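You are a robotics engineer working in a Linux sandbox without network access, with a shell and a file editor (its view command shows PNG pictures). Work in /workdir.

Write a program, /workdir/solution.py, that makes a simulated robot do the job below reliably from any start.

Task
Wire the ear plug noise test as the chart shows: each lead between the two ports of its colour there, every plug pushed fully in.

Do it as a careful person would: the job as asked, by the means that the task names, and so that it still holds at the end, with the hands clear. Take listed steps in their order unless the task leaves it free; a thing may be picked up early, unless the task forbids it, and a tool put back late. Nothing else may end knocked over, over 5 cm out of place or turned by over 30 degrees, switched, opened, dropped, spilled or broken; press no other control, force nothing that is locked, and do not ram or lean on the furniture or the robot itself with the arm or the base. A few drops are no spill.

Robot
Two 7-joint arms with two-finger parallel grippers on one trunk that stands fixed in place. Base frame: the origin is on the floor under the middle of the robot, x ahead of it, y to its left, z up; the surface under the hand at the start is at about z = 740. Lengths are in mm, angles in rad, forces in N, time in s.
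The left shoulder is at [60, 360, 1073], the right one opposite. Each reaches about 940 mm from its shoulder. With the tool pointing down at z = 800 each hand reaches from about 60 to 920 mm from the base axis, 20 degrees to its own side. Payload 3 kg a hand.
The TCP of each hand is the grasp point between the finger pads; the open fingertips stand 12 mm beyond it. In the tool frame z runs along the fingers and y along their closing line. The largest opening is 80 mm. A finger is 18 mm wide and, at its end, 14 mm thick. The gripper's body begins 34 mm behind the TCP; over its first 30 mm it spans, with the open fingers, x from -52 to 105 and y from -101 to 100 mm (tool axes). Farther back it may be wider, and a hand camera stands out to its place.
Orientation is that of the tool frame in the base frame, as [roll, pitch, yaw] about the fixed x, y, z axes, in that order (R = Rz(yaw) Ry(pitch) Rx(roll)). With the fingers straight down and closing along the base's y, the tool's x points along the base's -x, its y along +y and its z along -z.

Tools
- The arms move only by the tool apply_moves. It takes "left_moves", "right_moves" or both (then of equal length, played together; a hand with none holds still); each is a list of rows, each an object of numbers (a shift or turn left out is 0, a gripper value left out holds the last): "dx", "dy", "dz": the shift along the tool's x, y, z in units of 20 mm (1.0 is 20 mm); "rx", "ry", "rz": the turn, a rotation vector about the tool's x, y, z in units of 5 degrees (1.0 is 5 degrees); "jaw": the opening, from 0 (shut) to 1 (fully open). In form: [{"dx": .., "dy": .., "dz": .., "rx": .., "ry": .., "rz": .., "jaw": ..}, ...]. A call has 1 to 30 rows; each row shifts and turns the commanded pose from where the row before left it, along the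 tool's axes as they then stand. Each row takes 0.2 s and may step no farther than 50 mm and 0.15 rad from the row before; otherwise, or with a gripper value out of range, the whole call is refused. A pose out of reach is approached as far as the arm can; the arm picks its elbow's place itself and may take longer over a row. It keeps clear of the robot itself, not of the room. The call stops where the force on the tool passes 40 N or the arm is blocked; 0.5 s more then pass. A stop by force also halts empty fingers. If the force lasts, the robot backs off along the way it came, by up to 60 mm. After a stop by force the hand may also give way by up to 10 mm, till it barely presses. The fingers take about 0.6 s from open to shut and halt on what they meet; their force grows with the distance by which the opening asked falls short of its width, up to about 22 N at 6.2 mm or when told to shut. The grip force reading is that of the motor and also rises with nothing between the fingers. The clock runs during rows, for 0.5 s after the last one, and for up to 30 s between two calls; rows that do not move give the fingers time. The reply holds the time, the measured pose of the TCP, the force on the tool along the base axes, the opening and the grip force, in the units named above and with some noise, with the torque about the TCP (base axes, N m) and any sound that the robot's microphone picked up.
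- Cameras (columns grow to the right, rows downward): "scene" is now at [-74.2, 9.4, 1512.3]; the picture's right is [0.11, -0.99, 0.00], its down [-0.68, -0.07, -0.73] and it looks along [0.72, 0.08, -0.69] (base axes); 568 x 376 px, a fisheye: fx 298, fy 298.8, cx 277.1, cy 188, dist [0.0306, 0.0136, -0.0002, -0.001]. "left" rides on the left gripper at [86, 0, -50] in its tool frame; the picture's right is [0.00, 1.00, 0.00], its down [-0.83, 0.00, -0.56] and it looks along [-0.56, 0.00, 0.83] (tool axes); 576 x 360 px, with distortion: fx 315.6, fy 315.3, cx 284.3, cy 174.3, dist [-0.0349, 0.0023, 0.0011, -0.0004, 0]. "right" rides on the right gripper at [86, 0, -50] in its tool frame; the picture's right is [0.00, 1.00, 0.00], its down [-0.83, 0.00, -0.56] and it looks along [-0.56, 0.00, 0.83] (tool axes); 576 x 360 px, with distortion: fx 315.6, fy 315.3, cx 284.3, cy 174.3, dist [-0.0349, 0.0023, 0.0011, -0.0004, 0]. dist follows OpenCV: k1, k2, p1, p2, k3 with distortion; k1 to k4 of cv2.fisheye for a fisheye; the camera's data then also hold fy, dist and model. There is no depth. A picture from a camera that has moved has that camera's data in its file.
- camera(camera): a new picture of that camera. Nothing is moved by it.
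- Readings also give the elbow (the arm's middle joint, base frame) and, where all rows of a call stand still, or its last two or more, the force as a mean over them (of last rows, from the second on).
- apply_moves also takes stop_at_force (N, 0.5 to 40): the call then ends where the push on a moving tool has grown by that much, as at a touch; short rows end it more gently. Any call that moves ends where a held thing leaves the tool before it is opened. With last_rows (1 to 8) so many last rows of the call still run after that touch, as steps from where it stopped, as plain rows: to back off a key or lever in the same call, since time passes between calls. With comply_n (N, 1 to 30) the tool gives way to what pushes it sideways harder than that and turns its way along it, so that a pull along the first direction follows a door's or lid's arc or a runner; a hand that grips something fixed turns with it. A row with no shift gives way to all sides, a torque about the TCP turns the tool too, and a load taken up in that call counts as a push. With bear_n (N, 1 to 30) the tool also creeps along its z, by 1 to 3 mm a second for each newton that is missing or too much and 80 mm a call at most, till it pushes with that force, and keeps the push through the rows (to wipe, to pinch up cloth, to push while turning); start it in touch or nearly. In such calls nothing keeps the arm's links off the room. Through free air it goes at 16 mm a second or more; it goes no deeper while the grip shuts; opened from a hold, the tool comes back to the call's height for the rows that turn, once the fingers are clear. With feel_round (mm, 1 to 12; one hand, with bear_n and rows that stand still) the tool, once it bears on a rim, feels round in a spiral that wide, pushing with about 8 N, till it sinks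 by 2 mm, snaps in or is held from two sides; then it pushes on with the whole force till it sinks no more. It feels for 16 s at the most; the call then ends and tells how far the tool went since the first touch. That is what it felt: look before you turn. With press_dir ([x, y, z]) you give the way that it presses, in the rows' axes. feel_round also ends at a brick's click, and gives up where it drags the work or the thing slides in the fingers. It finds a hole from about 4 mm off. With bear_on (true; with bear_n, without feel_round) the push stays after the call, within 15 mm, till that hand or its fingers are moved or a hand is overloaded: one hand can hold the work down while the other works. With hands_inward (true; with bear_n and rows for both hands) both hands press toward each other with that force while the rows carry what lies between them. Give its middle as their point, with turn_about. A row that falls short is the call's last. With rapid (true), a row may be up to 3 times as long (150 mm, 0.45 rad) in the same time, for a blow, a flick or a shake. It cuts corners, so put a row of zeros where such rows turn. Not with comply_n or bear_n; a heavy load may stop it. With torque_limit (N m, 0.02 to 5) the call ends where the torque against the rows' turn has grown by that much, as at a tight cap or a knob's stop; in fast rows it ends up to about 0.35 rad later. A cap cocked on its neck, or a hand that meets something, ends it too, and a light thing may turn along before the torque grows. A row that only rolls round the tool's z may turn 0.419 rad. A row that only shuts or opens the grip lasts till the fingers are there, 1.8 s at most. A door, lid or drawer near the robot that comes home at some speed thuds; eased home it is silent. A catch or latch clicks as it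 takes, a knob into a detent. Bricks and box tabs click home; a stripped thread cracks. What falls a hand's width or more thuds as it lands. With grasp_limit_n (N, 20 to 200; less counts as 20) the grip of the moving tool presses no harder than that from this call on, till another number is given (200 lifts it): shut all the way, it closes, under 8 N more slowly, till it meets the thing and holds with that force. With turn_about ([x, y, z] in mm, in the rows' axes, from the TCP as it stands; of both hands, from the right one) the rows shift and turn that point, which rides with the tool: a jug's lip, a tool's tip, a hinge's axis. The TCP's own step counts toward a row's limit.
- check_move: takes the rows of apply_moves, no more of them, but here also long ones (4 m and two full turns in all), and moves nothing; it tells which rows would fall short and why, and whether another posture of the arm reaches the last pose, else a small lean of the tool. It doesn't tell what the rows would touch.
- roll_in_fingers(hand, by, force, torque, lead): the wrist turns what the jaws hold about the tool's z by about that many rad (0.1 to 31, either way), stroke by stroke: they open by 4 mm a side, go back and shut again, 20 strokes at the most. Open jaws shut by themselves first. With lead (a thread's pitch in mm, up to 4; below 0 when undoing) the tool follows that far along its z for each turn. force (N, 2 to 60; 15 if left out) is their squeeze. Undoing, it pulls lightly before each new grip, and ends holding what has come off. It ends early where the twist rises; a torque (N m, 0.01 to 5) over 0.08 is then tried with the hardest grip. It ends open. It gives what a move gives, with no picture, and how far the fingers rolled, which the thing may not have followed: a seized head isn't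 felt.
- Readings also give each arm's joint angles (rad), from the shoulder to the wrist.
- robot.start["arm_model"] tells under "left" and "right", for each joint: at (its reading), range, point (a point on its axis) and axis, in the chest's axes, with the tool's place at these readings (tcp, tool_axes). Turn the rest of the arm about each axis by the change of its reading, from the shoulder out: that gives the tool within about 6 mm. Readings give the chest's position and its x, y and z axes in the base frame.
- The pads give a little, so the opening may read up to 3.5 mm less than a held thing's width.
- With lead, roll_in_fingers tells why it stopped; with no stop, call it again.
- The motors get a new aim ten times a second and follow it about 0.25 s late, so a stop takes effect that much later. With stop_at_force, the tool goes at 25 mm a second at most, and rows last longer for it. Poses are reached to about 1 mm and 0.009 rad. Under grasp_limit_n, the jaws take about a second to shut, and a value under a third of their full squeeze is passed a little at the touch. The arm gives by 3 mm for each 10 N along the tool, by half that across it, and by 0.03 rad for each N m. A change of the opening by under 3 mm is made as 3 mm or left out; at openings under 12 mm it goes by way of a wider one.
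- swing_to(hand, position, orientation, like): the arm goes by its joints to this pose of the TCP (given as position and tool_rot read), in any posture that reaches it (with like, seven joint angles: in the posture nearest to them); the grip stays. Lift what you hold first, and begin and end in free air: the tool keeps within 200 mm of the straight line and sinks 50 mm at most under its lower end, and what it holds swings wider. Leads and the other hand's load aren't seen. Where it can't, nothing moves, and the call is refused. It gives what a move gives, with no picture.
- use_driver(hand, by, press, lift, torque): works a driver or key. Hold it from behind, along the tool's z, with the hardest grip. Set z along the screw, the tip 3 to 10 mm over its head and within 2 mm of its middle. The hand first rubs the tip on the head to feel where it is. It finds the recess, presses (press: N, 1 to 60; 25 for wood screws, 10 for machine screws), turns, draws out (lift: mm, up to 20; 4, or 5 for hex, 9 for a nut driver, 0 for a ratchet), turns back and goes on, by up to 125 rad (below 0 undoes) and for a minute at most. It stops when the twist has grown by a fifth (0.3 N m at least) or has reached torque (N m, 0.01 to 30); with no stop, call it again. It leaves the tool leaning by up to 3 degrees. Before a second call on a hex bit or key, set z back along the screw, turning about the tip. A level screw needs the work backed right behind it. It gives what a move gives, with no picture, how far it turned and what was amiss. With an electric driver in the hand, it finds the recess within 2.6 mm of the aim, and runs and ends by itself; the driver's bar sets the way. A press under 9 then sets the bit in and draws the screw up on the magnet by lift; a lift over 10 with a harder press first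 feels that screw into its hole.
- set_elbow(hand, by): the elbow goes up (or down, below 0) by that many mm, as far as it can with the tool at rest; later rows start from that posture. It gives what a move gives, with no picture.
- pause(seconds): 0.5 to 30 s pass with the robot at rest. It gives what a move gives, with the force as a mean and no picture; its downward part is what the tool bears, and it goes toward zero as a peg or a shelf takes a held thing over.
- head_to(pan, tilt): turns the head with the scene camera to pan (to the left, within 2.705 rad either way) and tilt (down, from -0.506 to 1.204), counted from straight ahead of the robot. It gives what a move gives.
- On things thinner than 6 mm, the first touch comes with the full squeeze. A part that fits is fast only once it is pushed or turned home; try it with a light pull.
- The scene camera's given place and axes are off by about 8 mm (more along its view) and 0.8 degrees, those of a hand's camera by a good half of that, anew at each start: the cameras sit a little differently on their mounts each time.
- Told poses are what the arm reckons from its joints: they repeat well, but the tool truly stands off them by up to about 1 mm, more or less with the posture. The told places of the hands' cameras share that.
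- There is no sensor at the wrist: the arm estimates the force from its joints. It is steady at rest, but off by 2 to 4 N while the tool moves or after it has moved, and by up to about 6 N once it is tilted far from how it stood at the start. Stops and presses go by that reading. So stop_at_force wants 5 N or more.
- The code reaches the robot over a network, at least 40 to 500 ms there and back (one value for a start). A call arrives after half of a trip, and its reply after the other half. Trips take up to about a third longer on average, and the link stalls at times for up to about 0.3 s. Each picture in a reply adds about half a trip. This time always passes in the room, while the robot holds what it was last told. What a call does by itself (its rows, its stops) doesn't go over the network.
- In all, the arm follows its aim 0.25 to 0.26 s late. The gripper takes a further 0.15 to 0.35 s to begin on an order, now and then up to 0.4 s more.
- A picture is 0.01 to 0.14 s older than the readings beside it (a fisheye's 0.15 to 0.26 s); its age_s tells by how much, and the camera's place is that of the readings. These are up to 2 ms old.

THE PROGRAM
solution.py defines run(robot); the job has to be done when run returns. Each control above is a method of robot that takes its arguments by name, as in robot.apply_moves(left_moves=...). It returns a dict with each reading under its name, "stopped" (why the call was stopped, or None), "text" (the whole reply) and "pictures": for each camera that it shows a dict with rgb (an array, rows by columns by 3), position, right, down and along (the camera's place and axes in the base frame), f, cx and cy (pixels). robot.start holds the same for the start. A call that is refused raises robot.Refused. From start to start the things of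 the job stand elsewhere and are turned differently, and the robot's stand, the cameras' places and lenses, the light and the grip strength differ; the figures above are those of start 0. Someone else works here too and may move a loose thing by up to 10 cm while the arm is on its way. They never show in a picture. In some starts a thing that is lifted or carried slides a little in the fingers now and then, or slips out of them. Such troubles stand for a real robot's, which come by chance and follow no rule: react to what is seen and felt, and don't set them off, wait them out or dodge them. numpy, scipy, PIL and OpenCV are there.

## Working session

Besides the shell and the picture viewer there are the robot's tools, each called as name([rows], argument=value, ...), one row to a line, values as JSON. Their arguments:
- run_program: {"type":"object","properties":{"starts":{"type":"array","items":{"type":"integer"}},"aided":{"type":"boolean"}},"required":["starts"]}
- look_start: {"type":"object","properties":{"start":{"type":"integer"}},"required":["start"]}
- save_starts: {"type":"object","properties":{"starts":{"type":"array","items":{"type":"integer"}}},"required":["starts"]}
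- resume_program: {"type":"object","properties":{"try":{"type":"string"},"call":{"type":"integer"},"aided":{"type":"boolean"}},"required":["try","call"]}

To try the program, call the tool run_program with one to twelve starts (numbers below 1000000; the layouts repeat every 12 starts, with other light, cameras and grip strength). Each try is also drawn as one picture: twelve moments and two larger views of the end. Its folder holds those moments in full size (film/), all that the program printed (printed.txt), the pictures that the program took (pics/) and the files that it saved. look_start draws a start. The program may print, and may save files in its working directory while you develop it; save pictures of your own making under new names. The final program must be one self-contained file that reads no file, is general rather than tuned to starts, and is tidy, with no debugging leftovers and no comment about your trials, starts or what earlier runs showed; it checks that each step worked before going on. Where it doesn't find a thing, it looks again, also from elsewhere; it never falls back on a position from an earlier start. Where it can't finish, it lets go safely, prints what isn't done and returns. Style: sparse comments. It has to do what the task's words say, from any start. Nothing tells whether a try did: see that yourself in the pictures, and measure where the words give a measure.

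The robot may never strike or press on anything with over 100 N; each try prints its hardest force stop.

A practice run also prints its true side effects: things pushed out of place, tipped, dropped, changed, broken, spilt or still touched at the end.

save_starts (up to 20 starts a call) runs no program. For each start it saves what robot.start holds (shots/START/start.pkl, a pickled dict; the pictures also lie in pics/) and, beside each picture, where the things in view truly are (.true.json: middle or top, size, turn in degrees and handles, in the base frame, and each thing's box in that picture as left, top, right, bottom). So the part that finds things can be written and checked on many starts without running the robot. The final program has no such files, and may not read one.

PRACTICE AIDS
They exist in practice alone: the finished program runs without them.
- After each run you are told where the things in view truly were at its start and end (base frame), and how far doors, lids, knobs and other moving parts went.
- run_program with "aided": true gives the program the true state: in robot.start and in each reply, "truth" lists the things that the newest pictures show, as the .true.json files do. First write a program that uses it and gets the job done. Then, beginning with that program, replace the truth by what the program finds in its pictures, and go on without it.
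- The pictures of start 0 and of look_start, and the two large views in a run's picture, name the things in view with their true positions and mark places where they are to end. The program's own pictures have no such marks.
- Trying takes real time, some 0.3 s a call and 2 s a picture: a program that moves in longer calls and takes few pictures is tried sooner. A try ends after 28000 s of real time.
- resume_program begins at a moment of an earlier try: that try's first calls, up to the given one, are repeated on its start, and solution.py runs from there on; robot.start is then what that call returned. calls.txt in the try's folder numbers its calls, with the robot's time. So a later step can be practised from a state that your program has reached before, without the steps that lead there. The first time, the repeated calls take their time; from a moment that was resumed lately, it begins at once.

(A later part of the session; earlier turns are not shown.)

```bash
cd /workdir; wc -l src/*.py; cat src/i_job.py
```

```text
  157 src/a_geom.py
   48 src/b_sock.py
  100 src/c_row.py
   93 src/d_bench.py
  275 src/e_map.py
   18 src/f_chart.py
  184 src/g_hand.py
  224 src/h_plan.py
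  631 src/i_job.py
 1730 total


ROUNDS = 40
MOST_SLIDE = 42.0


class Job:
    def __init__(self, robot):
        self.robot, self.hand = robot, Hand(robot, "left")
        self.mount = np.zeros(6)
        self.bench = self.table = None
        self.failures, self.presses, self.tried = Counter(), Counter(), defaultdict(list)
        self.order, self.lost = [], None

    def picture(self, camera="left"):
        pic = self.robot.camera(camera=camera)["pictures"][camera]
        self.shots = getattr(self, 'shots', 0) + 1; log('  picture', self.shots, camera, quiet=True)  #DBG
        pic['n'] = self.shots  #DBG
        return View(pic, self.mount if camera == "left" else np.zeros(6))

    def clear_way(self, *poses):
        shares = np.linspace(0, 1, 12)
        for a, b in zip(poses, poses[1:]):
            degs = wrist_turn(a.deg) + shares * (wrist_turn(b.deg) - wrist_turn(a.deg))
            places = a.place + np.outer(shares, b.place - a.place)
            if clearance(self.bench, places, degs, a.tilt + shares * (b.tilt - a.tilt), 80).min() < 25:
                return False
        return True

    def pass_to(self, goal, opening=None):
        """Takes the empty hand to a pose, over the devices if the straight way isn't clear."""
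        here, way = self.hand.pose, []
        if here.place[2] < TABLE + 100:
            here = shifted(here, UP * (TABLE + 100 - here.place[2]))
            self.hand.go(here)
        if not self.clear_way(here, goal):
            way = [p._replace(place=at_height(p.place, max(p.place[2], TABLE + 200))) for p in (here, goal)]
        self.hand.go(*way, goal, opening=opening)

    def free_air(self, pose):
        place = self.bench.point(self.bench.left(pose.place), max(self.bench.out(pose.place), 165), TABLE + 230)
        return Pose(place, pose.deg, min(pose.tilt, 20.0))

    def swing_over(self, goal, rolled=False):
        """Takes the empty hand up into free air and from there to a pose in a fresh posture."""
        hand = self.hand
        if hand.place[2] < TABLE + 200:
            up = hand.pose._replace(place=at_height(hand.place, max(hand.place[2], TABLE + 115)))
            with suppress(Setback):
                hand.go(up, self.free_air(up))
        if not (hand.place[2] > TABLE + 135 and hand.swing(goal, rolled)):
            self.pass_to(goal)

    def travel(self, goal, opening=None):
        try:
            self.pass_to(goal, opening)
        except Setback:
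            log('  STALL in travel')  #DBG
            self.swing_over(self.free_air(goal))
            self.pass_to(goal, opening)

    def look(self, pose, opening=None):
        self.travel(pose, opening)
        return self.picture()

    def find_leads(self):
        Hand(self.robot, "right").go(Pose(np.array([220.0, -380.0, TABLE + 440]), 0.0, 0.0))
        self.hand.go(Pose(np.array([400.0, 380.0, TABLE + 410]), 0.0, 0.0))
        for pan, tilt in ((0.2, 0.8), (0.0, 0.9), (0.5, 0.8), (-0.4, 0.8)):
            self.robot.head_to(pan=pan, tilt=tilt)
            self.robot.pause(seconds=0.5)
            layout = rough_layout(self.picture("scene"))
            if layout:
                self.bench = Bench(layout[0] + 100 * heading(layout[1]), layout[1])
                return
        raise Setback("the leads were not found")

    def overview(self, out=170, shift=0):
        """Three pictures from above the leads."""
        bench, views, lefts = self.bench, [], np.array([-220, 0, 220]) + shift
        for left in lefts[::-1] if bench.left(self.hand.place) > 0 else lefts:
            self.swing_over(Pose(bench.point(left, out, TABLE + 280), bench.deg, -12.0))
            views.append(self.picture())
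        return views

    def rings(self, view, least):
        found = find_rings(view, self.bench.middle, self.bench.deg, 440, 130, TABLE + SOCKET_HEIGHT)
        return [(view, pixel) for pixel, likeness, score in found if likeness > 0.8 and score > least]

    def find_row(self):
        """Lays the row's line through the sockets seen from above; gives the pictures."""
        for out in (165, 215, 115):
            views = self.overview(out)
            places = sighted([s for view in views for s in self.rings(view, 0.45)])
            if len(places) >= 4:
                self.bench.middle = self.bench.point(0, np.median(self.bench.out(places)), TABLE)
                return views
        raise Setback("the devices were not found")

    def look_into(self, left, deg, back, z):
        return self.look(Pose(self.bench.point(left, 0, TABLE + z) - back * heading(deg), deg, 25.0), 80)

    def find_sockets(self, views):
        """Places the devices; the same sightings tell how the camera sits on the hand."""
        bench, count = self.bench, len(self.bench.sockets)
        close, sightings = [], [s for view in views for s in self.rings(view, 0.72)]
        for swing, back, z in ((20, 125, 125), (-12, 150, 150), (5, 110, 110)):
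            for i, left in enumerate(np.linspace(285, -285, 6) * np.sign(bench.left(self.hand.place))):
                with suppress(Setback):
                    close.append(self.look_into(left, bench.deg + swing * (-1) ** i, back, z))
                    sightings = self.rings(close[-1], 0.72) + sightings
            level(sightings, self.mount)
            for _ in range(3):
                groups = sorted(gather(sightings), key=lambda g: -len(g[0]))[:count]
                groups.sort(key=lambda g: -bench.left(g[1]))
                places = adjust(groups, self.mount) if len(groups) > 5 else []
            log('sockets', [len(g[0]) for g in groups], 'mount', self.mount.round(5).tolist())  #DBG
            if len(places) == count and self.place_devices(dict(zip(bench.sockets, places)), close):
                return bench.align()
        raise Setback("not all sockets were found")

    def find_again(self, device):
        """Looks round the place of a device that was moved for its free sockets."""
        bench, views = self.bench, []
        free = [s for s in device.sockets if not s.filled]
        known = [s.place for s in bench.sockets if s.device is not device]
        for side, swing in ((0, 0), (-70, 20), (70, -20), (-130, 0), (130, 0), (0, 30), (0, -30)):
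            views.append(self.look_into(bench.left(device.face) + side, bench.deg + swing, 165, 165))
            groups = [g for g in gather([s for view in views for s in self.rings(view, 0.65)])
                      if np.linalg.norm(np.subtract(known, g[1]), axis=1).min() > 15
                      and np.linalg.norm(g[1] - device.face) < device.width / 2 + 110]
            if len(views) > 2 and len(groups) == len(free):
                places = adjust(sorted(groups, key=lambda g: -bench.left(g[1])))
                if self.place_devices(dict(zip(free, places)), views):
                    return
        # Cables may hide some of the sockets; those that show are taken for the nearest known ones.
        near = {s: g for s, g in product(free, groups) if np.linalg.norm(g[1] - s.place) < 25}
        if near and self.place_devices(dict(zip(near, adjust(list(near.values())))), views):
            return
        raise Setback(f"the {device.name} was not found again")

    def place_devices(self, places, views):
        poses = {}
        for device in {s.device for s in places}:
            sockets = [s for s in device.sockets if s in places]
            found, offsets = np.array([places[s] for s in sockets]), np.array([s.offset for s in sockets], float)
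            if len(sockets) > 1:
                deg = bearing(found[0] - found[-1]) - 90
            else:
                middle = found[0] - offsets[0] * heading(self.bench.deg + 90)
                deg = face_bearing(views, middle, device.width, self.bench.deg)
            faces = found - np.outer(offsets, heading(deg + 90))
            if np.abs(faces - faces.mean(0)).max() > 2.5 or abs(faces[0, 2] - TABLE - SOCKET_HEIGHT) > 3:
                return False
            poses[device] = faces.mean(0), deg
        for device, pose in poses.items():
            device.face, device.deg = pose
            log(' ', device.name, device.face, '%.1f' % device.deg)  #DBG
        return True

    def find_colours(self):
        for left, z, tilt in ((-20, 270, 52.0), (60, 290, 48.0), (-90, 290, 48.0), (0, 330, 42.0)):
            colours = read_chart(self.look(Pose(self.bench.point(left, 130, TABLE + z), self.bench.deg, tilt), 80), self.bench)
            if colours:
                for socket, colour in zip(self.bench.sockets, colours):
                    socket.colour = colour
                return
        raise Setback("the chart could not be read")

    def back_up(self, device):
        """Slides a device against the rail behind the row, so that it can't give way to a plug.

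        The fingertips push by turns at its outermost free sockets until it stands firm twice in a row."""
        hand, bench, inward = self.hand, self.bench, heading(self.bench.deg)
        free = [s for s in device.sockets if not s.filled]
        ends = sorted({free[0], free[-1]}, key=lambda s: -bench.out(s.place))
        touches = [Pose(at_height(s.place - 15 * inward, TABLE + 49), bench.deg, 45.0) for s in ends]
        depths, firm, away = np.zeros(len(ends)), 0, 70 * UP - 45 * inward
        self.swing_over(shifted(touches[0], 170 * UP - 110 * inward), rolled=bench.left(device.face) < 0)
        self.travel(shifted(touches[0], away), 22)
        for stroke in range(12):
            i, back = stroke % len(ends), depths.min() - 11
            start = shifted(touches[i], back * inward)
            hand.go(shifted(start, 12 * UP), start, step=30)
            hand.feel((min(depths[i] + 20, MOST_SLIDE) - back) * inward, 21 + 5 * firm, step=1.5)
            depth = (hand.place - touches[i].place) @ inward
            log('  push back', ends[i].name, 'by %.1f' % depth, bool(hand.reply['stopped']))  #DBG
            firm, depths[i] = (firm + 1) * (depth < depths[i] + 2), depth
            hand.go(shifted(start, 12 * UP), step=20)
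            if firm == 2:
                break
        hand.go(shifted(hand.pose, away))

    def prepare(self):
        self.find_leads()
        self.find_sockets(self.find_row())
        self.find_colours()
        for device in sorted(self.bench.devices, key=lambda d: -d.height):
            with suppress(Setback):
                self.back_up(device)
        self.find_sockets(self.find_row())

    def survey(self, **where):
        bench, views = self.bench, self.overview(**where)
        self.inspect(views)
        self.table = TableMap(bench, views)
        if bench.limits is None and self.table.plugs:
            bench.limits = self.table.limits()
            log('limits', bench.limits)  #DBG

    def sight(self, view, socket):
        """How far from its known place a picture shows an empty socket, or None if it shows none there."""
        deg = socket.device.deg
        for pixel, likeness, _ in find_rings(view, socket.place, deg, 14, 22, socket.place[2]):
            off = view.on_plane(pixel, socket.place, heading(deg))[0] - socket.place
            log('  ring off left %.2f up %.2f like %.2f score %.2f' % (off @ heading(deg + 90), off[2], likeness, _))  #DBG
            if likeness > 0.75 and np.linalg.norm(off) < 4:
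                return off
        return None

    def inspect(self, views):
        """Checks that the plugs that were put in are still there, and how deep."""
        for socket in [s for s in self.bench.sockets if s.filled]:
            fits = [fit_seated(v, socket) for v in views if v.shows(socket.out(BODY), 15)]
            (off, score), empty = max(fits, key=lambda f: f[1], default=(np.zeros(3), 0)), False
            log('  inspect', socket.name, off, '%.2f' % score)  #DBG
            for side in (40, -40):
                if score < 0.42 or off[0] > 0.5:
                    with suppress(Setback):
                        above = socket.out(75) - side * heading(socket.device.deg + 90) + 135 * UP
                        view = self.look(Pose(above, socket.device.deg, 0.0))
                        off, score = fit_seated(view, socket)
                        empty = score < 0.42 and (empty or self.sight(view, socket) is not None)
                        log('  inspect closer', socket.name, off, '%.2f' % score, empty)  #DBG
            if empty or score < 0.3 and not socket.home:
                socket.filled = socket.home = False
            elif score > 0.3:
                socket.home, socket.plug_off = socket.home and off[0] < 1.2, off

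    def socket_for(self, plug):
        """The socket on the plug's own side, unless the other one spares dragging the lead's far end."""
        free, mate = [s for s in self.bench.pair(plug.colour) if not s.filled], self.table.mate(plug)
        if not mate:
            return min(free, key=lambda s: np.linalg.norm(s.place - plug.middle))
        own = free[int(self.bench.left(plug.middle) < self.bench.left(mate.middle))]
        return min(free, key=lambda s: strain(s, mate) + np.linalg.norm(s.place - own.place) / 75)

    def plan(self, plug):
        """A grip on the plug, or else a pinch to move it to a better place, or None."""
        table, tried, earlier = self.table, self.tried[plug.colour], self.order[:self.order.index(plug.colour)]
        goal = self.socket_for(plug).out(120)
        if earlier:
            return plan_fetch(table, table.with_arches(earlier), plug, goal, tried)
        grip = plan_grip(table, plug)
        if grip is not None and not self.hand.can_reach(grip.pose):
            grip = None
        if grip is not None and not times_tried(grip.pose.place, tried, 4):
            return grip
        return plan_fetch(table, table, plug, goal, tried) or grip

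    def covers(self, colour):
        return sum(self.table.lies_on(top, colour) for top in {p.colour for p in self.table.plugs} - {colour})

    def turn(self, colour):
        """Leads are wired one at a time: those of the row's middle first, and of equals the innermost and uppermost.

        The row's first socket comes last, since the lead in it would cover the others' far plugs."""
        sockets, pair = self.bench.sockets, self.bench.pair(colour)
        free, at_end = [s for s in pair if not s.filled], sockets[0] in pair or sockets[-1] in pair
        depth = self.bench.out(self.table.lead(colour)).mean() + 50 * self.covers(colour)
        return free == sockets[:1], len(free), at_end, [colour] != self.order[:1], depth

    def effort(self, plug, hold):
        """Ranks the holds on a lead's two plugs: the one that is harder to get at goes first, before it is pushed about."""
        bench, socket, mate = self.bench, self.socket_for(plug), self.table.mate(plug)
        cost = self.failures[socket] + 12 * (socket is bench.sockets[0]) - 15 * (not plug.score and bench.margin(plug.middle) < 0)
< truncated lines 288-383 >
...{colour} lead is not in the fingers")

    def fetch(self, plug, pinch):
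        """Lifts a plug and lays it where it can be gripped for its socket; the fingers end loose around it."""
        hand, bench, lay, overhang = self.hand, self.bench, pinch.lay, max(pinch.overhang, 0)
        d = lay.deg + 180 * (not pinch.forward); q = lay.place + (pinch.overhang + 25) * heading(d); log('  lay', plug.colour, 'at (%.0f, %.0f, %.0f)' % (bench.left(q), bench.out(q), wrap(d)), 'regrip' * bool(pinch.regrip))  #DBG
        log('  pinch', bench.left(pinch.pose.place).round(), bench.out(pinch.pose.place).round(), 'deg %.0f tilt %d open %.0f over %d fwd %s cost %.1f' % (pinch.pose[1:] + pinch[2:6]))  #DBG
        self.take(pinch.width, plug.colour)
        if pinch.regrip:
            lay = lay._replace(place=at_height(lay.place, pinch.pose.place[2] + 1.5))
        hanging = overhang + RELIEF + BODY + self.socket_for(plug).kind.pin
        height = min(35 + hanging * (0.45 + overhang / 250), 150)
        if anchor(bench, plug.colour) is not None:
            height = min(height, 0.6 * (CABLE_LENGTH - overhang - 65))
        ahead = heading(lay.deg + 180 * (not pinch.forward)) * (0.45 * overhang + 10)
        way = self.lane(shifted(hand.pose, height * UP), shifted(lay, ahead + height * UP), plug.colour)
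        try:
            self.carry(way + [shifted(lay, 0.25 * ahead + 22 * UP)], plug.colour, CABLE_LENGTH - overhang - 55)
        except Setback:
            self.lower()
            raise
        self.picture()  #DBG
        hand.feel(lay.place - hand.pose.place, 8, step=5)
        hand.grip(pinch.width + 10)

    def regrip(self, pose):
        """Leans the loose fingers into the grip for a socket, with the plug lying between them."""
        hand = self.hand
        hand.go(shifted(pose, 3 * UP), step=4)
        hand.feel(-5.5 * UP, 6, step=1)
        log('  regrip: off', hand.place - pose.place); self.picture()  #DBG
        if hand.place[2] > pose.place[2] + 2.6:
            raise Setback("the fingers met something above the table")

    def lower(self):
        """Brings what the fingers hold down to the table where they are."""
        hand = self.hand
        low = next((z for z in np.arange(TABLE + 21, hand.place[2], 5)
                    if clearance(self.bench, at_height(hand.place, z), *hand.pose[1:], 30) > 4), hand.place[2])
        if low < hand.place[2] - 3:
            hand.feel((low - hand.place[2]) * UP, 8, step=5)

    def put_down(self, plug, grip):
        """Lays a held plug on the table, on a free spot if there is one."""
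        lay, cost = plan_lay(self.table, plug, grip, self.hand.place, [])
        pose = lay if cost < 6 else grip.pose
        back = shifted(self.hand.pose, -30 * heading(self.hand.pose.deg) * (self.bench.out(self.hand.place) < 100))
        with suppress(Setback):
            self.carry([back] + self.lane(shifted(back, 30 * UP), shifted(pose, 70 * UP), plug.colour), plug.colour)
        self.lower()

    @staticmethod
    def seat_pose(socket, behind=GRIP_BACK, tilt=GRIP_TILT):
        """The hand's pose at which a plug that it holds so far behind the nose is home."""
        return Pose(socket.out(behind) + (fingertip_drop(tilt) - socket.kind.radius) * UP, socket.device.deg, tilt)

    def aim_at(self, socket, seat):
        """Looks at the socket past the held plug; gives the seat pose that makes up for how the plug is held."""
        hand, radius = self.hand, socket.kind.radius
        inward, left, off = heading(seat.deg), heading(seat.deg + 90), None
        for side in (0, 16, -16):
            hand.go(shifted(seat, 30 * UP - 80 * inward + side * left), step=15)
            view, usual = self.picture(), hand.place - seat.place + socket.out(BODY)
            rear, score = fit_held(view, socket.colour, usual, seat.deg, radius)
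            slip = np.array([inward, left, UP]) @ (rear - usual) - 0.4 * UP
            log('  held', slip, '%.2f' % score)  #DBG
            if score < 0.35 or abs(slip[0]) > 13 or not -3.5 < slip[2] < 6.5:
                raise Setback(f"the {socket.colour} plug has slipped in the fingers")
            off = self.sight(view, socket)
            if off is not None:
                break
        slip[0] -= np.clip(slip[0], -2.5, 2.5)
        place = seat.place - slip @ np.array([inward, left, UP]) + (0 if off is None else off)
        # A rear end that sits high was lifted by its cable while the nose lay on the table.
        return Pose(place, seat.deg, seat.tilt + np.degrees(max(slip[2], 0) / BODY))

    def find_hole(self, socket, seat):
        """Feels for the hole with the pin, a little higher or lower each time, and ends in line with it."""
        hand, snaps, inward, left = self.hand, self.hand.snaps, heading(seat.deg), heading(seat.deg + 90)
        hand.tow([shifted(seat, -(socket.kind.pin + 14) * inward)])
        for side, lift in ((0, 0), (0, 2), (0, -2), (0, 4), (0, -4), (2, 0), (-2, 0), (0, -6), (0, 6)):
            aside = side * left + lift * UP
            mouth = shifted(seat, aside - socket.kind.pin * inward)
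            hand.settle(shifted(mouth, -5 * inward))
            touched = hand.feel(min(13, socket.kind.pin + 6.5 - self.short(socket, seat)) * inward, 6, step=1)
            depth = (hand.place - mouth.place) @ inward
            log('  poke', side, lift, 'depth %.1f side %.1f up %.1f' % (depth, (hand.place - mouth.place) @ left, (hand.place - mouth.place)[2]))  #DBG
            if touched and depth < 6 and hand.snaps == snaps:
                hand.feel(7 * inward, 9, step=1)
                touched = (hand.place - mouth.place) @ inward < depth + 1.8
                log('  again depth %.1f' % ((hand.place - mouth.place) @ inward), touched, 'F', np.array([inward, left, UP]) @ hand.read('contact_force'))  #DBG
            if not touched or depth >= 6 or hand.snaps > snaps:
                if aside.any() and hand.snaps == snaps:
                    hand.feel(2 * inward - aside, 12, step=1)
                return
            hand.go(shifted(mouth, -5 * inward))
        self.lost = socket.device
        raise Setback(f"the {socket.colour} plug missed the {socket.name} socket")

    @staticmethod
    def short(socket, seat):
        """How far short of a seat pose the hand has to stop, to keep off a tall face."""
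        return (socket.device.height > 100) * max(stand_off(seat.tilt) - (socket.place - seat.place) @ heading(seat.deg), 0)

    def push_home(self, socket, seat, snaps):
        """Pushes a plug that has entered its socket until one more snap is heard or it stands firm, then lets go of it.

        If the grip doesn't allow that, the plug is left standing out, to be pressed in with another."""
        hand, inward, short = self.hand, heading(seat.deg), self.short(socket, seat)
        seat = hand.place + ((seat.place - hand.place) @ inward) * inward
        for extra in (4, 7, 11, 16, 24, 32, 40) if short < 2 else (-short,):
            stray = hand.place - seat - ((hand.place - seat) @ inward) * inward
            if hand.snaps > snaps or hand.feel(((seat - hand.pose.place) @ inward + extra) * inward - stray, 32, step=2.5):
                break
            log('  push', np.array([inward, heading(socket.device.deg + 90), UP]) @ (hand.place - seat), hand.reply.get('heard'), 'F', np.array([inward, heading(socket.device.deg + 90), UP]) @ hand.read('contact_force'))  #DBG
        # A plug that is pressed a second time may have been home already, and then makes no sound.
        socket.home, socket.filled = hand.snaps > snaps or socket.filled, True
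        slid = (hand.place - seat) @ inward - 4
        log('  pushed', socket.name, 'snap' * (hand.snaps > snaps), 'slid %.1f short %.1f' % (slid, short))  #DBG
        socket.device.face = socket.device.face + max(slid, 0) * inward
        if slid > 2 and not all(s.filled for s in socket.device.sockets):
            self.lost = socket.device
        hand.stay()
        if short < 2:
            hand.feel(-1.0 * inward, 26)
        hand.grip(2 * socket.kind.radius + 11)
        hand.go(shifted(hand.pose, 28 * UP - 18 * inward), shifted(hand.pose, 70 * UP - 45 * inward), step=15)
        self.picture()  #DBG

    def plug_in(self, plug, socket, grip, back):
        """Takes the plug between the fingers to its socket, first drawing it `back`."""
        hand, seat = self.hand, self.seat_pose(socket, grip.overhang + BODY + RELIEF, grip.pose.tilt)
        log('  grip', plug.colour, self.bench.left(grip.pose.place).round(), self.bench.out(grip.pose.place).round(), '%.0f' % grip.pose.deg, 'skew %.0f tilt %d behind %d' % (wrap(grip.pose.deg - plug.deg), grip.pose.tilt, grip.overhang + 40), '->', socket.name, 'back %.0f' % np.linalg.norm(back))  #DBG
        self.take(grip.width, plug.colour)
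        snaps = hand.snaps
        try:
            free = shifted(hand.pose, 6 * UP + back)
            way = self.lane(shifted(free, 74 * UP), shifted(seat, 45 * UP - 80 * heading(seat.deg)), plug.colour)
            self.carry([free] + way, plug.colour)
            seat = self.aim_at(socket, seat)
            if self.short(socket, seat) > socket.kind.pin - 4:
                raise Setback(f"the {plug.colour} plug sits too far back in the fingers")
            self.find_hole(socket, seat)
        except Setback as e:  #DBG
            log('  trouble with plug in hand:', e); self.picture()  #DBG
            if hand.opening > 1:  #DBG
                self.put_down(plug, grip)  #DBG
            raise  #DBG
        except Setback:
            if hand.opening > 1:
                self.put_down(plug, grip)
            raise
        self.push_home(socket, seat, snaps)

    def press_in(self, socket):
        """Takes a fresh grip on a plug that stands out, and pushes it home and its device against the rail."""
        (proud, side, turn), seat, width = socket.plug_off, self.seat_pose(socket), 2 * socket.kind.radius
        seat = Pose(seat.place + side * heading(seat.deg + 90), seat.deg + turn, seat.tilt)
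        inward = heading(seat.deg)
        pose = shifted(seat, -(proud + 2.5) * inward)
        log('  press in', socket.name, socket.plug_off)  #DBG
        self.travel(shifted(pose, 70 * UP - 45 * inward), width + 11)
        self.hand.settle(shifted(pose, 28 * UP - 18 * inward))
        if self.hand.feel(18 * inward - 28 * UP, 8, step=3):
            raise Setback(f"the fingers met something at the {socket.name} socket")
        self.take(width, socket.colour)
        self.push_home(socket, seat, self.hand.snaps)

    def let_go(self):
        """Opens the fingers a little, lifts them off whatever they were at, and opens them wide to shed any cable."""
        hand = self.hand
        if hand.opening < 15:
            hand.grip(hand.opening + 10)
        back = -heading(self.bench.deg) * np.clip(70 - self.bench.out(hand.place), 0, 40)
        hand.go(shifted(hand.pose, 0.15 * back + 25 * UP), shifted(hand.pose, back + 55 * UP), step=15)
        hand.grip(80)

    def move(self, plug, hold):
        socket = self.socket_for(plug)
        self.tried[plug.colour].append(hold.pose.place)
        self.reach_down(hold.pose, hold.opening)
        if not hold.lay:
            self.plug_in(plug, socket, hold, draw_back(self.table, plug))
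            return
        self.failures[socket] += 1
        self.fetch(plug, hold)
        if hold.regrip:
            self.regrip(hold.regrip.pose)
            self.plug_in(plug, socket, hold.regrip, 0)
        else:
            self.let_go()

    def step(self):
        """Does the next thing that the pictures call for; tells whether there was any."""
        for socket in self.bench.sockets:
            if socket.filled and not socket.home and self.presses[socket] < 5:
                self.presses[socket] += 1
                self.press_in(socket)
                return True
        choice = self.choose()
        if choice is None:
            return False
        socket = self.socket_for(choice[0])
        try:
            self.move(*self.look_closer(*choice))
        except Setback:
            self.failures[socket] += 3
            raise
        return True

    def recover(self, device):
        """Finds a device that has moved, and sets it against the rail again if it came forward."""
        before = [self.bench.out(s.place) for s in device.sockets]
        self.find_again(device)
        if np.max([self.bench.out(s.place) for s in device.sockets] - np.array(before)) > 3:
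            self.back_up(device)
            self.find_again(device)

    def work(self):
        self.prepare()
        elsewhere, idle = ({}, {"out": 215, "shift": 60}, {"out": 120, "shift": -60}), 0
        for _ in range(ROUNDS):
            try:
                if self.lost:
                    device, self.lost = self.lost, None
                    self.recover(device)
                self.survey(**elsewhere[idle])
                dump(self, 'survey')  #DBG
                if all(s.home for s in self.bench.sockets):
                    return
                idle = 0 if self.step() else idle + 1
                if idle == len(elsewhere):
                    return
            except Setback as trouble:
                print("Setback:", trouble)
                log('SETBACK', trouble); self.picture()  #DBG
                with suppress(Setback):
                    self.let_go()
        self.swing_over(self.free_air(self.hand.pose))


def run(robot):
    job = Job(robot)
    try:
        job.work()
    except Setback as trouble:
        print("Gave up:", trouble)
    missing = [s.name for s in job.bench.sockets if not s.home] if job.bench else ["any socket"]
    print("Not done: no plug is seated in " + ", ".join(missing) if missing else "All eight plugs are seated.")
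def dump(job, tag, M=None):  #DBG
    M = M or job.table; im = np.zeros(M.points.shape, np.float32)  #DBG
    for i, v in enumerate(M.sources): im[M.source == i] = v.sample(v.rgb, M.points[M.source == i])  #DBG
    im[M.gap_aloft == 0] = 200  #DBG
    im = np.ascontiguousarray(np.clip(im, 0, 255).astype(np.uint8)); I = lambda p: tuple(int(round(x)) for x in M.cell(p))  #DBG
    for p in M.plugs:  #DBG
        cv2.arrowedLine(im, I(p.middle), I(p.middle + 50 * heading(p.deg)), (255, 255, 255), 1)  #DBG
        for q in p.cable[::3]: cv2.circle(im, I(q), 1, (255, 255, 255), -1)  #DBG
    job.dumps = getattr(job, 'dumps', 0) + 1; name = 'map%02d_%s' % (job.dumps, tag); cv2.putText(im, name, (90, 30), 0, 0.7, (255, 0, 255), 2)  #DBG
    cv2.imwrite(name + '.jpg', im[:340, 80:1000, ::-1]); log('MAP', name, 'clock', job.hand.reply['clock'])  #DBG
    import pickle; b = job.bench; pickle.dump(dict(middle=b.middle, deg=b.deg, devices=[(d.face, d.deg) for d in b.devices], sockets=[(s.colour, s.filled, s.home) for s in b.sockets], views=[v.pic['n'] for v in M.sources], limits=b.limits, tried=dict(job.tried), order=job.order, mount=job.mount), open(name + '.pkl', 'wb'))  #DBG
```

```bash
cd /workdir; cat src/h_plan.py
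```

```text
GRIP_TILT = 31.0
GRIP_BACK = 27.0
TAIL = BODY + RELIEF - GRIP_BACK
OVER_CABLE = 2 * CABLE_RADIUS + 0.4

# Cost, distance behind the plug's nose, skew and tilt of the grips from which a plug can go into a socket.
GRIPS = sorted((abs(skew) / 25 + (GRIP_TILT - tilt) / 7 + (GRIP_BACK - behind) / 10, behind, skew, tilt)
               for behind, skew, tilt in product((GRIP_BACK, 21, 16), (0, 15, -15, 29, -29), (GRIP_TILT, 24))
               if behind == 21 or skew == 0)

# A way to take a lead; `overhang` counts from the end of the plug's relief, below 0 on its body.
# With `lay`, the plug is moved to a better place, where the fingers may change to the hold `regrip`.
Hold = namedtuple("Hold", "pose width opening overhang forward cost lay regrip", defaults=[None, None])


def opening_for(width, play, skew=0):
    return min((width + 18 * np.sin(np.radians(abs(skew))) + play) / np.cos(np.radians(skew)), 80)


def stand_off(tilt):
    """How near to a tall face the TCP may come, for the box on the gripper's side."""
    return 52 * np.cos(np.radians(tilt)) - 41 * np.sin(np.radians(tilt)) + 3


def patch(places, degs, ahead, half):
    """Points that cover a rectangle on the table round each place; `ahead` is its range along the bearing."""
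    xs, ys = np.meshgrid(np.linspace(*ahead, int((ahead[1] - ahead[0]) / 5) + 2), np.linspace(-half, half, int(half / 2.5) + 2))
    return (np.asarray(places)[..., None, :] + xs.reshape(-1, 1) * heading(degs)[..., None, :]
            + ys.reshape(-1, 1) * heading(np.add(degs, 90))[..., None, :])


def under_fingers(places, degs, ahead, opening):
    side = heading(np.add(degs, 90)) * (opening / 2 + 7)
    return np.concatenate([patch(places + side, degs, ahead, 7), patch(places - side, degs, ahead, 7)], -2)


def times_tried(spots, tried, radius):
    return sum(np.linalg.norm((spots - place)[..., :2], axis=-1) < radius for place in tried)


def draw_back(table, plug):
    """The shift that takes a plug backward out from under other cables."""
    ahead = np.arange(-12, BODY / 2 + table.bench.pair(plug.colour)[0].kind.pin + 4, 2.0)
    crossed = table.at(table.gap(plug.colour), plug.middle + np.outer(ahead, heading(plug.deg))) < 1.5
    return -heading(plug.deg) * (ahead[-1] - ahead[crossed].min() + 4 if crossed.any() else 0)


def plan_grip(table, plug):
    """The best hold from which a plug can go straight into its socket, or None if something is in the way.

    In a skewed grip the closing fingers turn the plug into line."""
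    bench, kind = table.bench, table.bench.pair(plug.colour)[0].kind
    others, anything, other_plugs = table.gap(plug.colour), table.gap(), table.gap_to_plugs(plug)
    flanks = [patch(plug.middle + s * (kind.radius + 3) * heading(plug.deg + 90), plug.deg, (-12, 12), 0) for s in (-1, 1)]
    if not plug.score or table.enclosed(plug) or max(table.at(others, flank).min() for flank in flanks) < 1.5:
        return None
    back = draw_back(table, plug)
    for cost, behind, skew, tilt in GRIPS:
        deg, opening = plug.deg + skew, opening_for(2 * kind.radius, 7, skew)
        place = at_height(plug.middle - (behind - BODY / 2) * heading(plug.deg), TABLE + fingertip_drop(tilt))
        if (stand_off(tilt) - behind < kind.pin - 5 and within_reach(place, deg, tilt)
                and clearance(bench, [place, place + back], deg, tilt, opening).min() > 4
                and (not skew or bench.distance(place + (behind + kind.pin) * heading(deg)) > 4)
                and table.at(others, patch(place, deg, (-6, 8), opening / 2 + 14)).min() > 0.5
                and table.at(anything, under_fingers(place, deg, (-6, 8), opening + 3)).min() > 0
                and table.at(table.gap_aloft, patch(place, deg, (-8, 14), opening / 2 + 14)).min() > 1
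                and table.at(other_plugs, patch(place, deg, (-12, 16), opening / 2 + 16)).min() > 0.5
                and (tilt < GRIP_TILT or table.at(other_plugs, patch(place, deg, (-122, -90), 15)).min() > 2)):
            return Hold(Pose(place, deg, tilt), 2 * kind.radius, opening, behind - BODY - RELIEF, True, cost)
    return None


def plan_pinch(table, plug, on_body, forward, tried):
    """The best way to take a lead by its cable, or by its plug with fingers that may close above other cables.

    A skewed pinch keeps the wide gripper off the devices."""
    others, anything, enclosed = table.gap(plug.colour), table.gap(), table.enclosed(plug)
    if on_body:
        if enclosed or not plug.score:
            return None
        width, overhangs = 2 * table.bench.pair(plug.colour)[0].kind.radius, np.arange(-35.0, -13, 3)
        spots = plug.middle - np.outer(overhangs + RELIEF + BODY / 2, heading(plug.deg))
        toward, postures = np.full(len(spots), plug.deg), product((0, 15, -15, 30, -30), (0, 24))
        crossed = table.at(others, patch(spots, toward, (-11, 11), 1.5)).min(1) < 1
        aloft = table.at(table.gap_aloft, patch(spots, toward, (-9, 9), width / 2 + 18)).min(1)
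        in_way = table.gap_to_plugs(plug)
        extra = np.abs(overhangs + 20) / 25 + 4 * np.clip(1 - aloft / 4, 0, 1) + np.where(crossed, np.inf, 0)
    else:
        index = np.arange(enclosed + 3, min(len(plug.cable) - 2, 62))
        index = index[table.bench.margin(plug.cable[index]) > -8]
        if not len(index):
            return None
        width, overhangs, spots = 2 * CABLE_RADIUS, plug.unseen + 4.0 * index, plug.cable[index]
        chords = plug.cable[index - 2] - plug.cable[index + 2]
        toward = np.degrees(np.arctan2(chords[:, 1], chords[:, 0]))
        postures = product((0, 25, -25, 45, -45, 58, -58, 69, -69), (8, 16, 24))
        in_way = np.minimum(others, table.gap_to_plugs())
        extra = 0.3 + index / 9 + (np.maximum(index - 20, 0) / 12.5) ** 2
    extra = extra + 1.5 * times_tried(spots, tried, 14)
    best = None
    for skew, tilt in postures:
        opening = opening_for(width, 7 if on_body else 10.6, skew)
        places = spots + np.outer(TABLE + fingertip_drop(tilt) - spots[:, 2], UP)
        degs = toward + skew + (0 if forward else 180)
        room = clearance(table.bench, places, degs, tilt, opening)
        landing = table.at(anything, under_fingers(places, degs, (-8, 8), opening + 3 * on_body)).min(1)
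        swept = patch(places, degs, (-9, 9), opening / 2 + 14)
        free = table.at(in_way, swept).min(1)
        blocked = (room < 4) | (free < 1) | ~within_reach(places, degs, tilt)
        if on_body:
            landing = np.where((landing < 0.7) | (table.at(others, swept).min(1) < 1), 0, 4)
            places[landing == 0, 2] += OVER_CABLE
        cost = (extra + (skew / (30 if on_body else 55)) ** 2 + tilt / 100 + np.clip(1 - room / 12, 0, 1)
                + np.clip(1 - landing / 4, 0, 1) + np.clip(1 - free / 5, 0, 1))
        cost[blocked | (landing < 0.7) & (tilt > 0)] = np.inf
        i = cost.argmin()
        if np.isfinite(cost[i]) and (best is None or cost[i] < best.cost):
            best = Hold(Pose(places[i], degs[i], tilt), width, opening, overhangs[i], forward, cost[i])
    return best


def anchor(bench, colour):
    """Where the cable leaves the end that is plugged in, if one is."""
    return next((s.out(BODY + RELIEF + 25) for s in bench.pair(colour) if s.filled), None)


def strain(socket, mate):
    """How much a lead's loose end, `mate`, is pulled or pushed about when the other goes into this socket."""
    return abs(np.linalg.norm(socket.out(65) - mate.middle) - 350) / 50


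def far_end(table, plug):
    """Where the other end of a plug's lead lies, and how much lead there is up to it."""
    fixed, mate = anchor(table.bench, plug.colour), table.mate(plug)
    if fixed is not None:
        return fixed, CABLE_LENGTH + TAIL - 25
    if mate:
        return mate.middle, CABLE_LENGTH + TAIL + 25
    return plug.cable[-1], 4.0 * len(plug.cable) + TAIL


def plan_lay(table, plug, hold, goal, tried):
    """The pose for letting go of a lead so that its plug lies free, if possible on the way to `goal`; and its cost.

    A springy cable bows outward between its ends, so each spot has one bearing at which the plug stays."""
    bench, kind, tilt = table.bench, table.bench.pair(plug.colour)[0].kind, hold.pose.tilt if hold.overhang < 0 else 8
    (low, high), (root, length), loose = bench.limits, far_end(table, plug), anchor(bench, plug.colour) is None
    spots = lattice(bench.point(0, 0, TABLE + fingertip_drop(GRIP_TILT)), heading(bench.deg + 90), np.arange(low[0], high[0], 6),
                    -heading(bench.deg), np.arange(56, high[1], 4)).reshape(-1, 3)
    span = np.linalg.norm((spots - root)[:, :2], axis=1)
    along = np.degrees(np.arctan2(spots[:, 1] - root[1], spots[:, 0] - root[0]))
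    side, bow = np.sign(wrap(bench.deg - along)), 2 * np.sqrt(np.clip(1 - span / length, 0, 1))
    degs, bend = along + side * np.degrees(bow), side * np.degrees(bow) * max(hold.overhang - 20, 0) / length
    bulge = bench.out((spots + root) / 2 + (0.28 * length * bow)[:, None] * heading(along - 90 * side))
    ends, tips = spots - (TAIL + hold.overhang) * heading(degs - bend), spots + (GRIP_BACK + kind.pin) * heading(degs)
    turns = degs - 2 * bend + (0 if hold.forward else 180)
    margin = np.minimum(bench.margin(ends), bench.margin(tips))
    keep = within_reach(spots, degs, GRIP_TILT) & within_reach(ends, turns, 0) & (bench.distance(tips) > 16)
    keep &= (margin > 0) & (span > 120) & (span < length + (100 if loose else -25))
    if not keep.any():
        return None, np.inf
    others, plugs = table.gap(plug.colour), table.gap_to_plugs(plug)

    def crowding(image, ahead, half, wanted):
        return np.clip(1 - table.at(image, patch(spots[keep], degs[keep], ahead, half)).min(1) / wanted, 0, 1)

    way, eased = np.linalg.norm(spots - plug.middle, axis=1), min(330 if loose else 250, np.linalg.norm(plug.middle - root))
    cost = (way / 300 + (way / 350) ** 2 + np.linalg.norm(spots - goal, axis=1) / 400 + 2.5 * np.clip(1 - margin / 40, 0, 1) ** 1.5
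            + np.clip(bulge - high[1] - 25, 0, None) / 40 + np.clip(span - length, 0, None) / 50
            + np.clip(eased - span, 0, None) / 45 + 2 * times_tried(spots, tried, 25))
    cost[~keep] = np.inf
    cost[keep] += (4 * crowding(others, (-6, 9), kind.radius + 18, 12) + 2 * crowding(others, (9, GRIP_BACK), 5, 8)
                   + 0.3 * crowding(others, (GRIP_BACK, GRIP_BACK + kind.pin), 0, 8)
                   + 3 * crowding(plugs, (-TAIL - min(hold.overhang, 60) - 50, GRIP_BACK + kind.pin), 0, 30)
                   + 2.5 * crowding(plugs, (-122, -90), 0, 42)
                   + 4 * crowding(table.gap_aloft, (-60, GRIP_BACK + kind.pin), 0, 20)
                   + 2 * crowding(table.gap_busy, (-120, GRIP_BACK), 0, 30)
                   + 5 * crowding(table.gap_to_loops(plug.colour), (-150, GRIP_BACK), 0, 45))
    best = np.argsort(cost)[:2000]
    room = np.minimum(*(clearance(bench, spots[best], degs[best] + off, GRIP_TILT, 22) for off in (-10, 10)))
    cost = cost[best] + 3 * np.clip(1 - room / 15, 0, 2)
    cost[clearance(bench, ends[best], turns[best], tilt, 25) < 10] = np.inf
    i = best[cost.argmin()]
    return Pose(at_height(ends[i], TABLE + fingertip_drop(tilt) + 6), turns[i], tilt), cost.min()


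def pinches(table, plug, tried):
    options = (plan_pinch(table, plug, on_body, forward, tried) for on_body, forward in product((True, False), repeat=2))
    return [pinch for pinch in options if pinch is not None]


def plan_regrip(table, plug, pinch):
    """The grip for its socket that a plug allows once it is laid from a pinch on its body, or None."""
    middle = pinch.lay.place + (pinch.overhang + RELIEF + BODY / 2) * heading(pinch.lay.deg)
    laid = plug._replace(middle=middle, deg=pinch.lay.deg, cable=middle[None])
    grip = plan_grip(table.without(plug.colour), laid) if pinch.overhang < 0 and pinch.forward else None
    return grip if grip is not None and grip.pose.deg == laid.deg else None


def plan_fetch(table, later, plug, goal, tried):
    """The best pinch of a plug's lead, with the place to lay it so that it is free in the map `later`; or None."""
    options = []
    for pinch in pinches(table, plug, tried):
        if all(pinch.cost < o.cost - 0.5 for o in options):
            lay, cost = plan_lay(later, plug, pinch, goal, tried)
            if np.isfinite(cost):
                pinch = pinch._replace(lay=lay, cost=pinch.cost + cost)
                regrip = plan_regrip(table, plug, pinch) if later is table else None
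                options.append(pinch._replace(regrip=regrip, cost=pinch.cost - 1.5 * bool(regrip)))
    return min(options, key=lambda o: o.cost, default=None)


def shut_in(table, later, plug):
    """Whether a plug is hard to get at in the map `later`, and much easier now."""
    out = table.bench.out(plug.middle)
    if out < 175 and later.at(later.gap_to_loops(plug.colour), plug.middle) < 30:
        return True
    if out > 150 or plan_grip(later, plug) is not None:
        return False
    now, then = (min((pinch.cost for pinch in pinches(t, plug, [])), default=np.inf) for t in (table, later))
    log('  shut in?', plug.colour, table.bench.left(plug.middle).round(), '%.1f %.1f' % (now, then))  #DBG
    return then > max(now + 2, 6)
```

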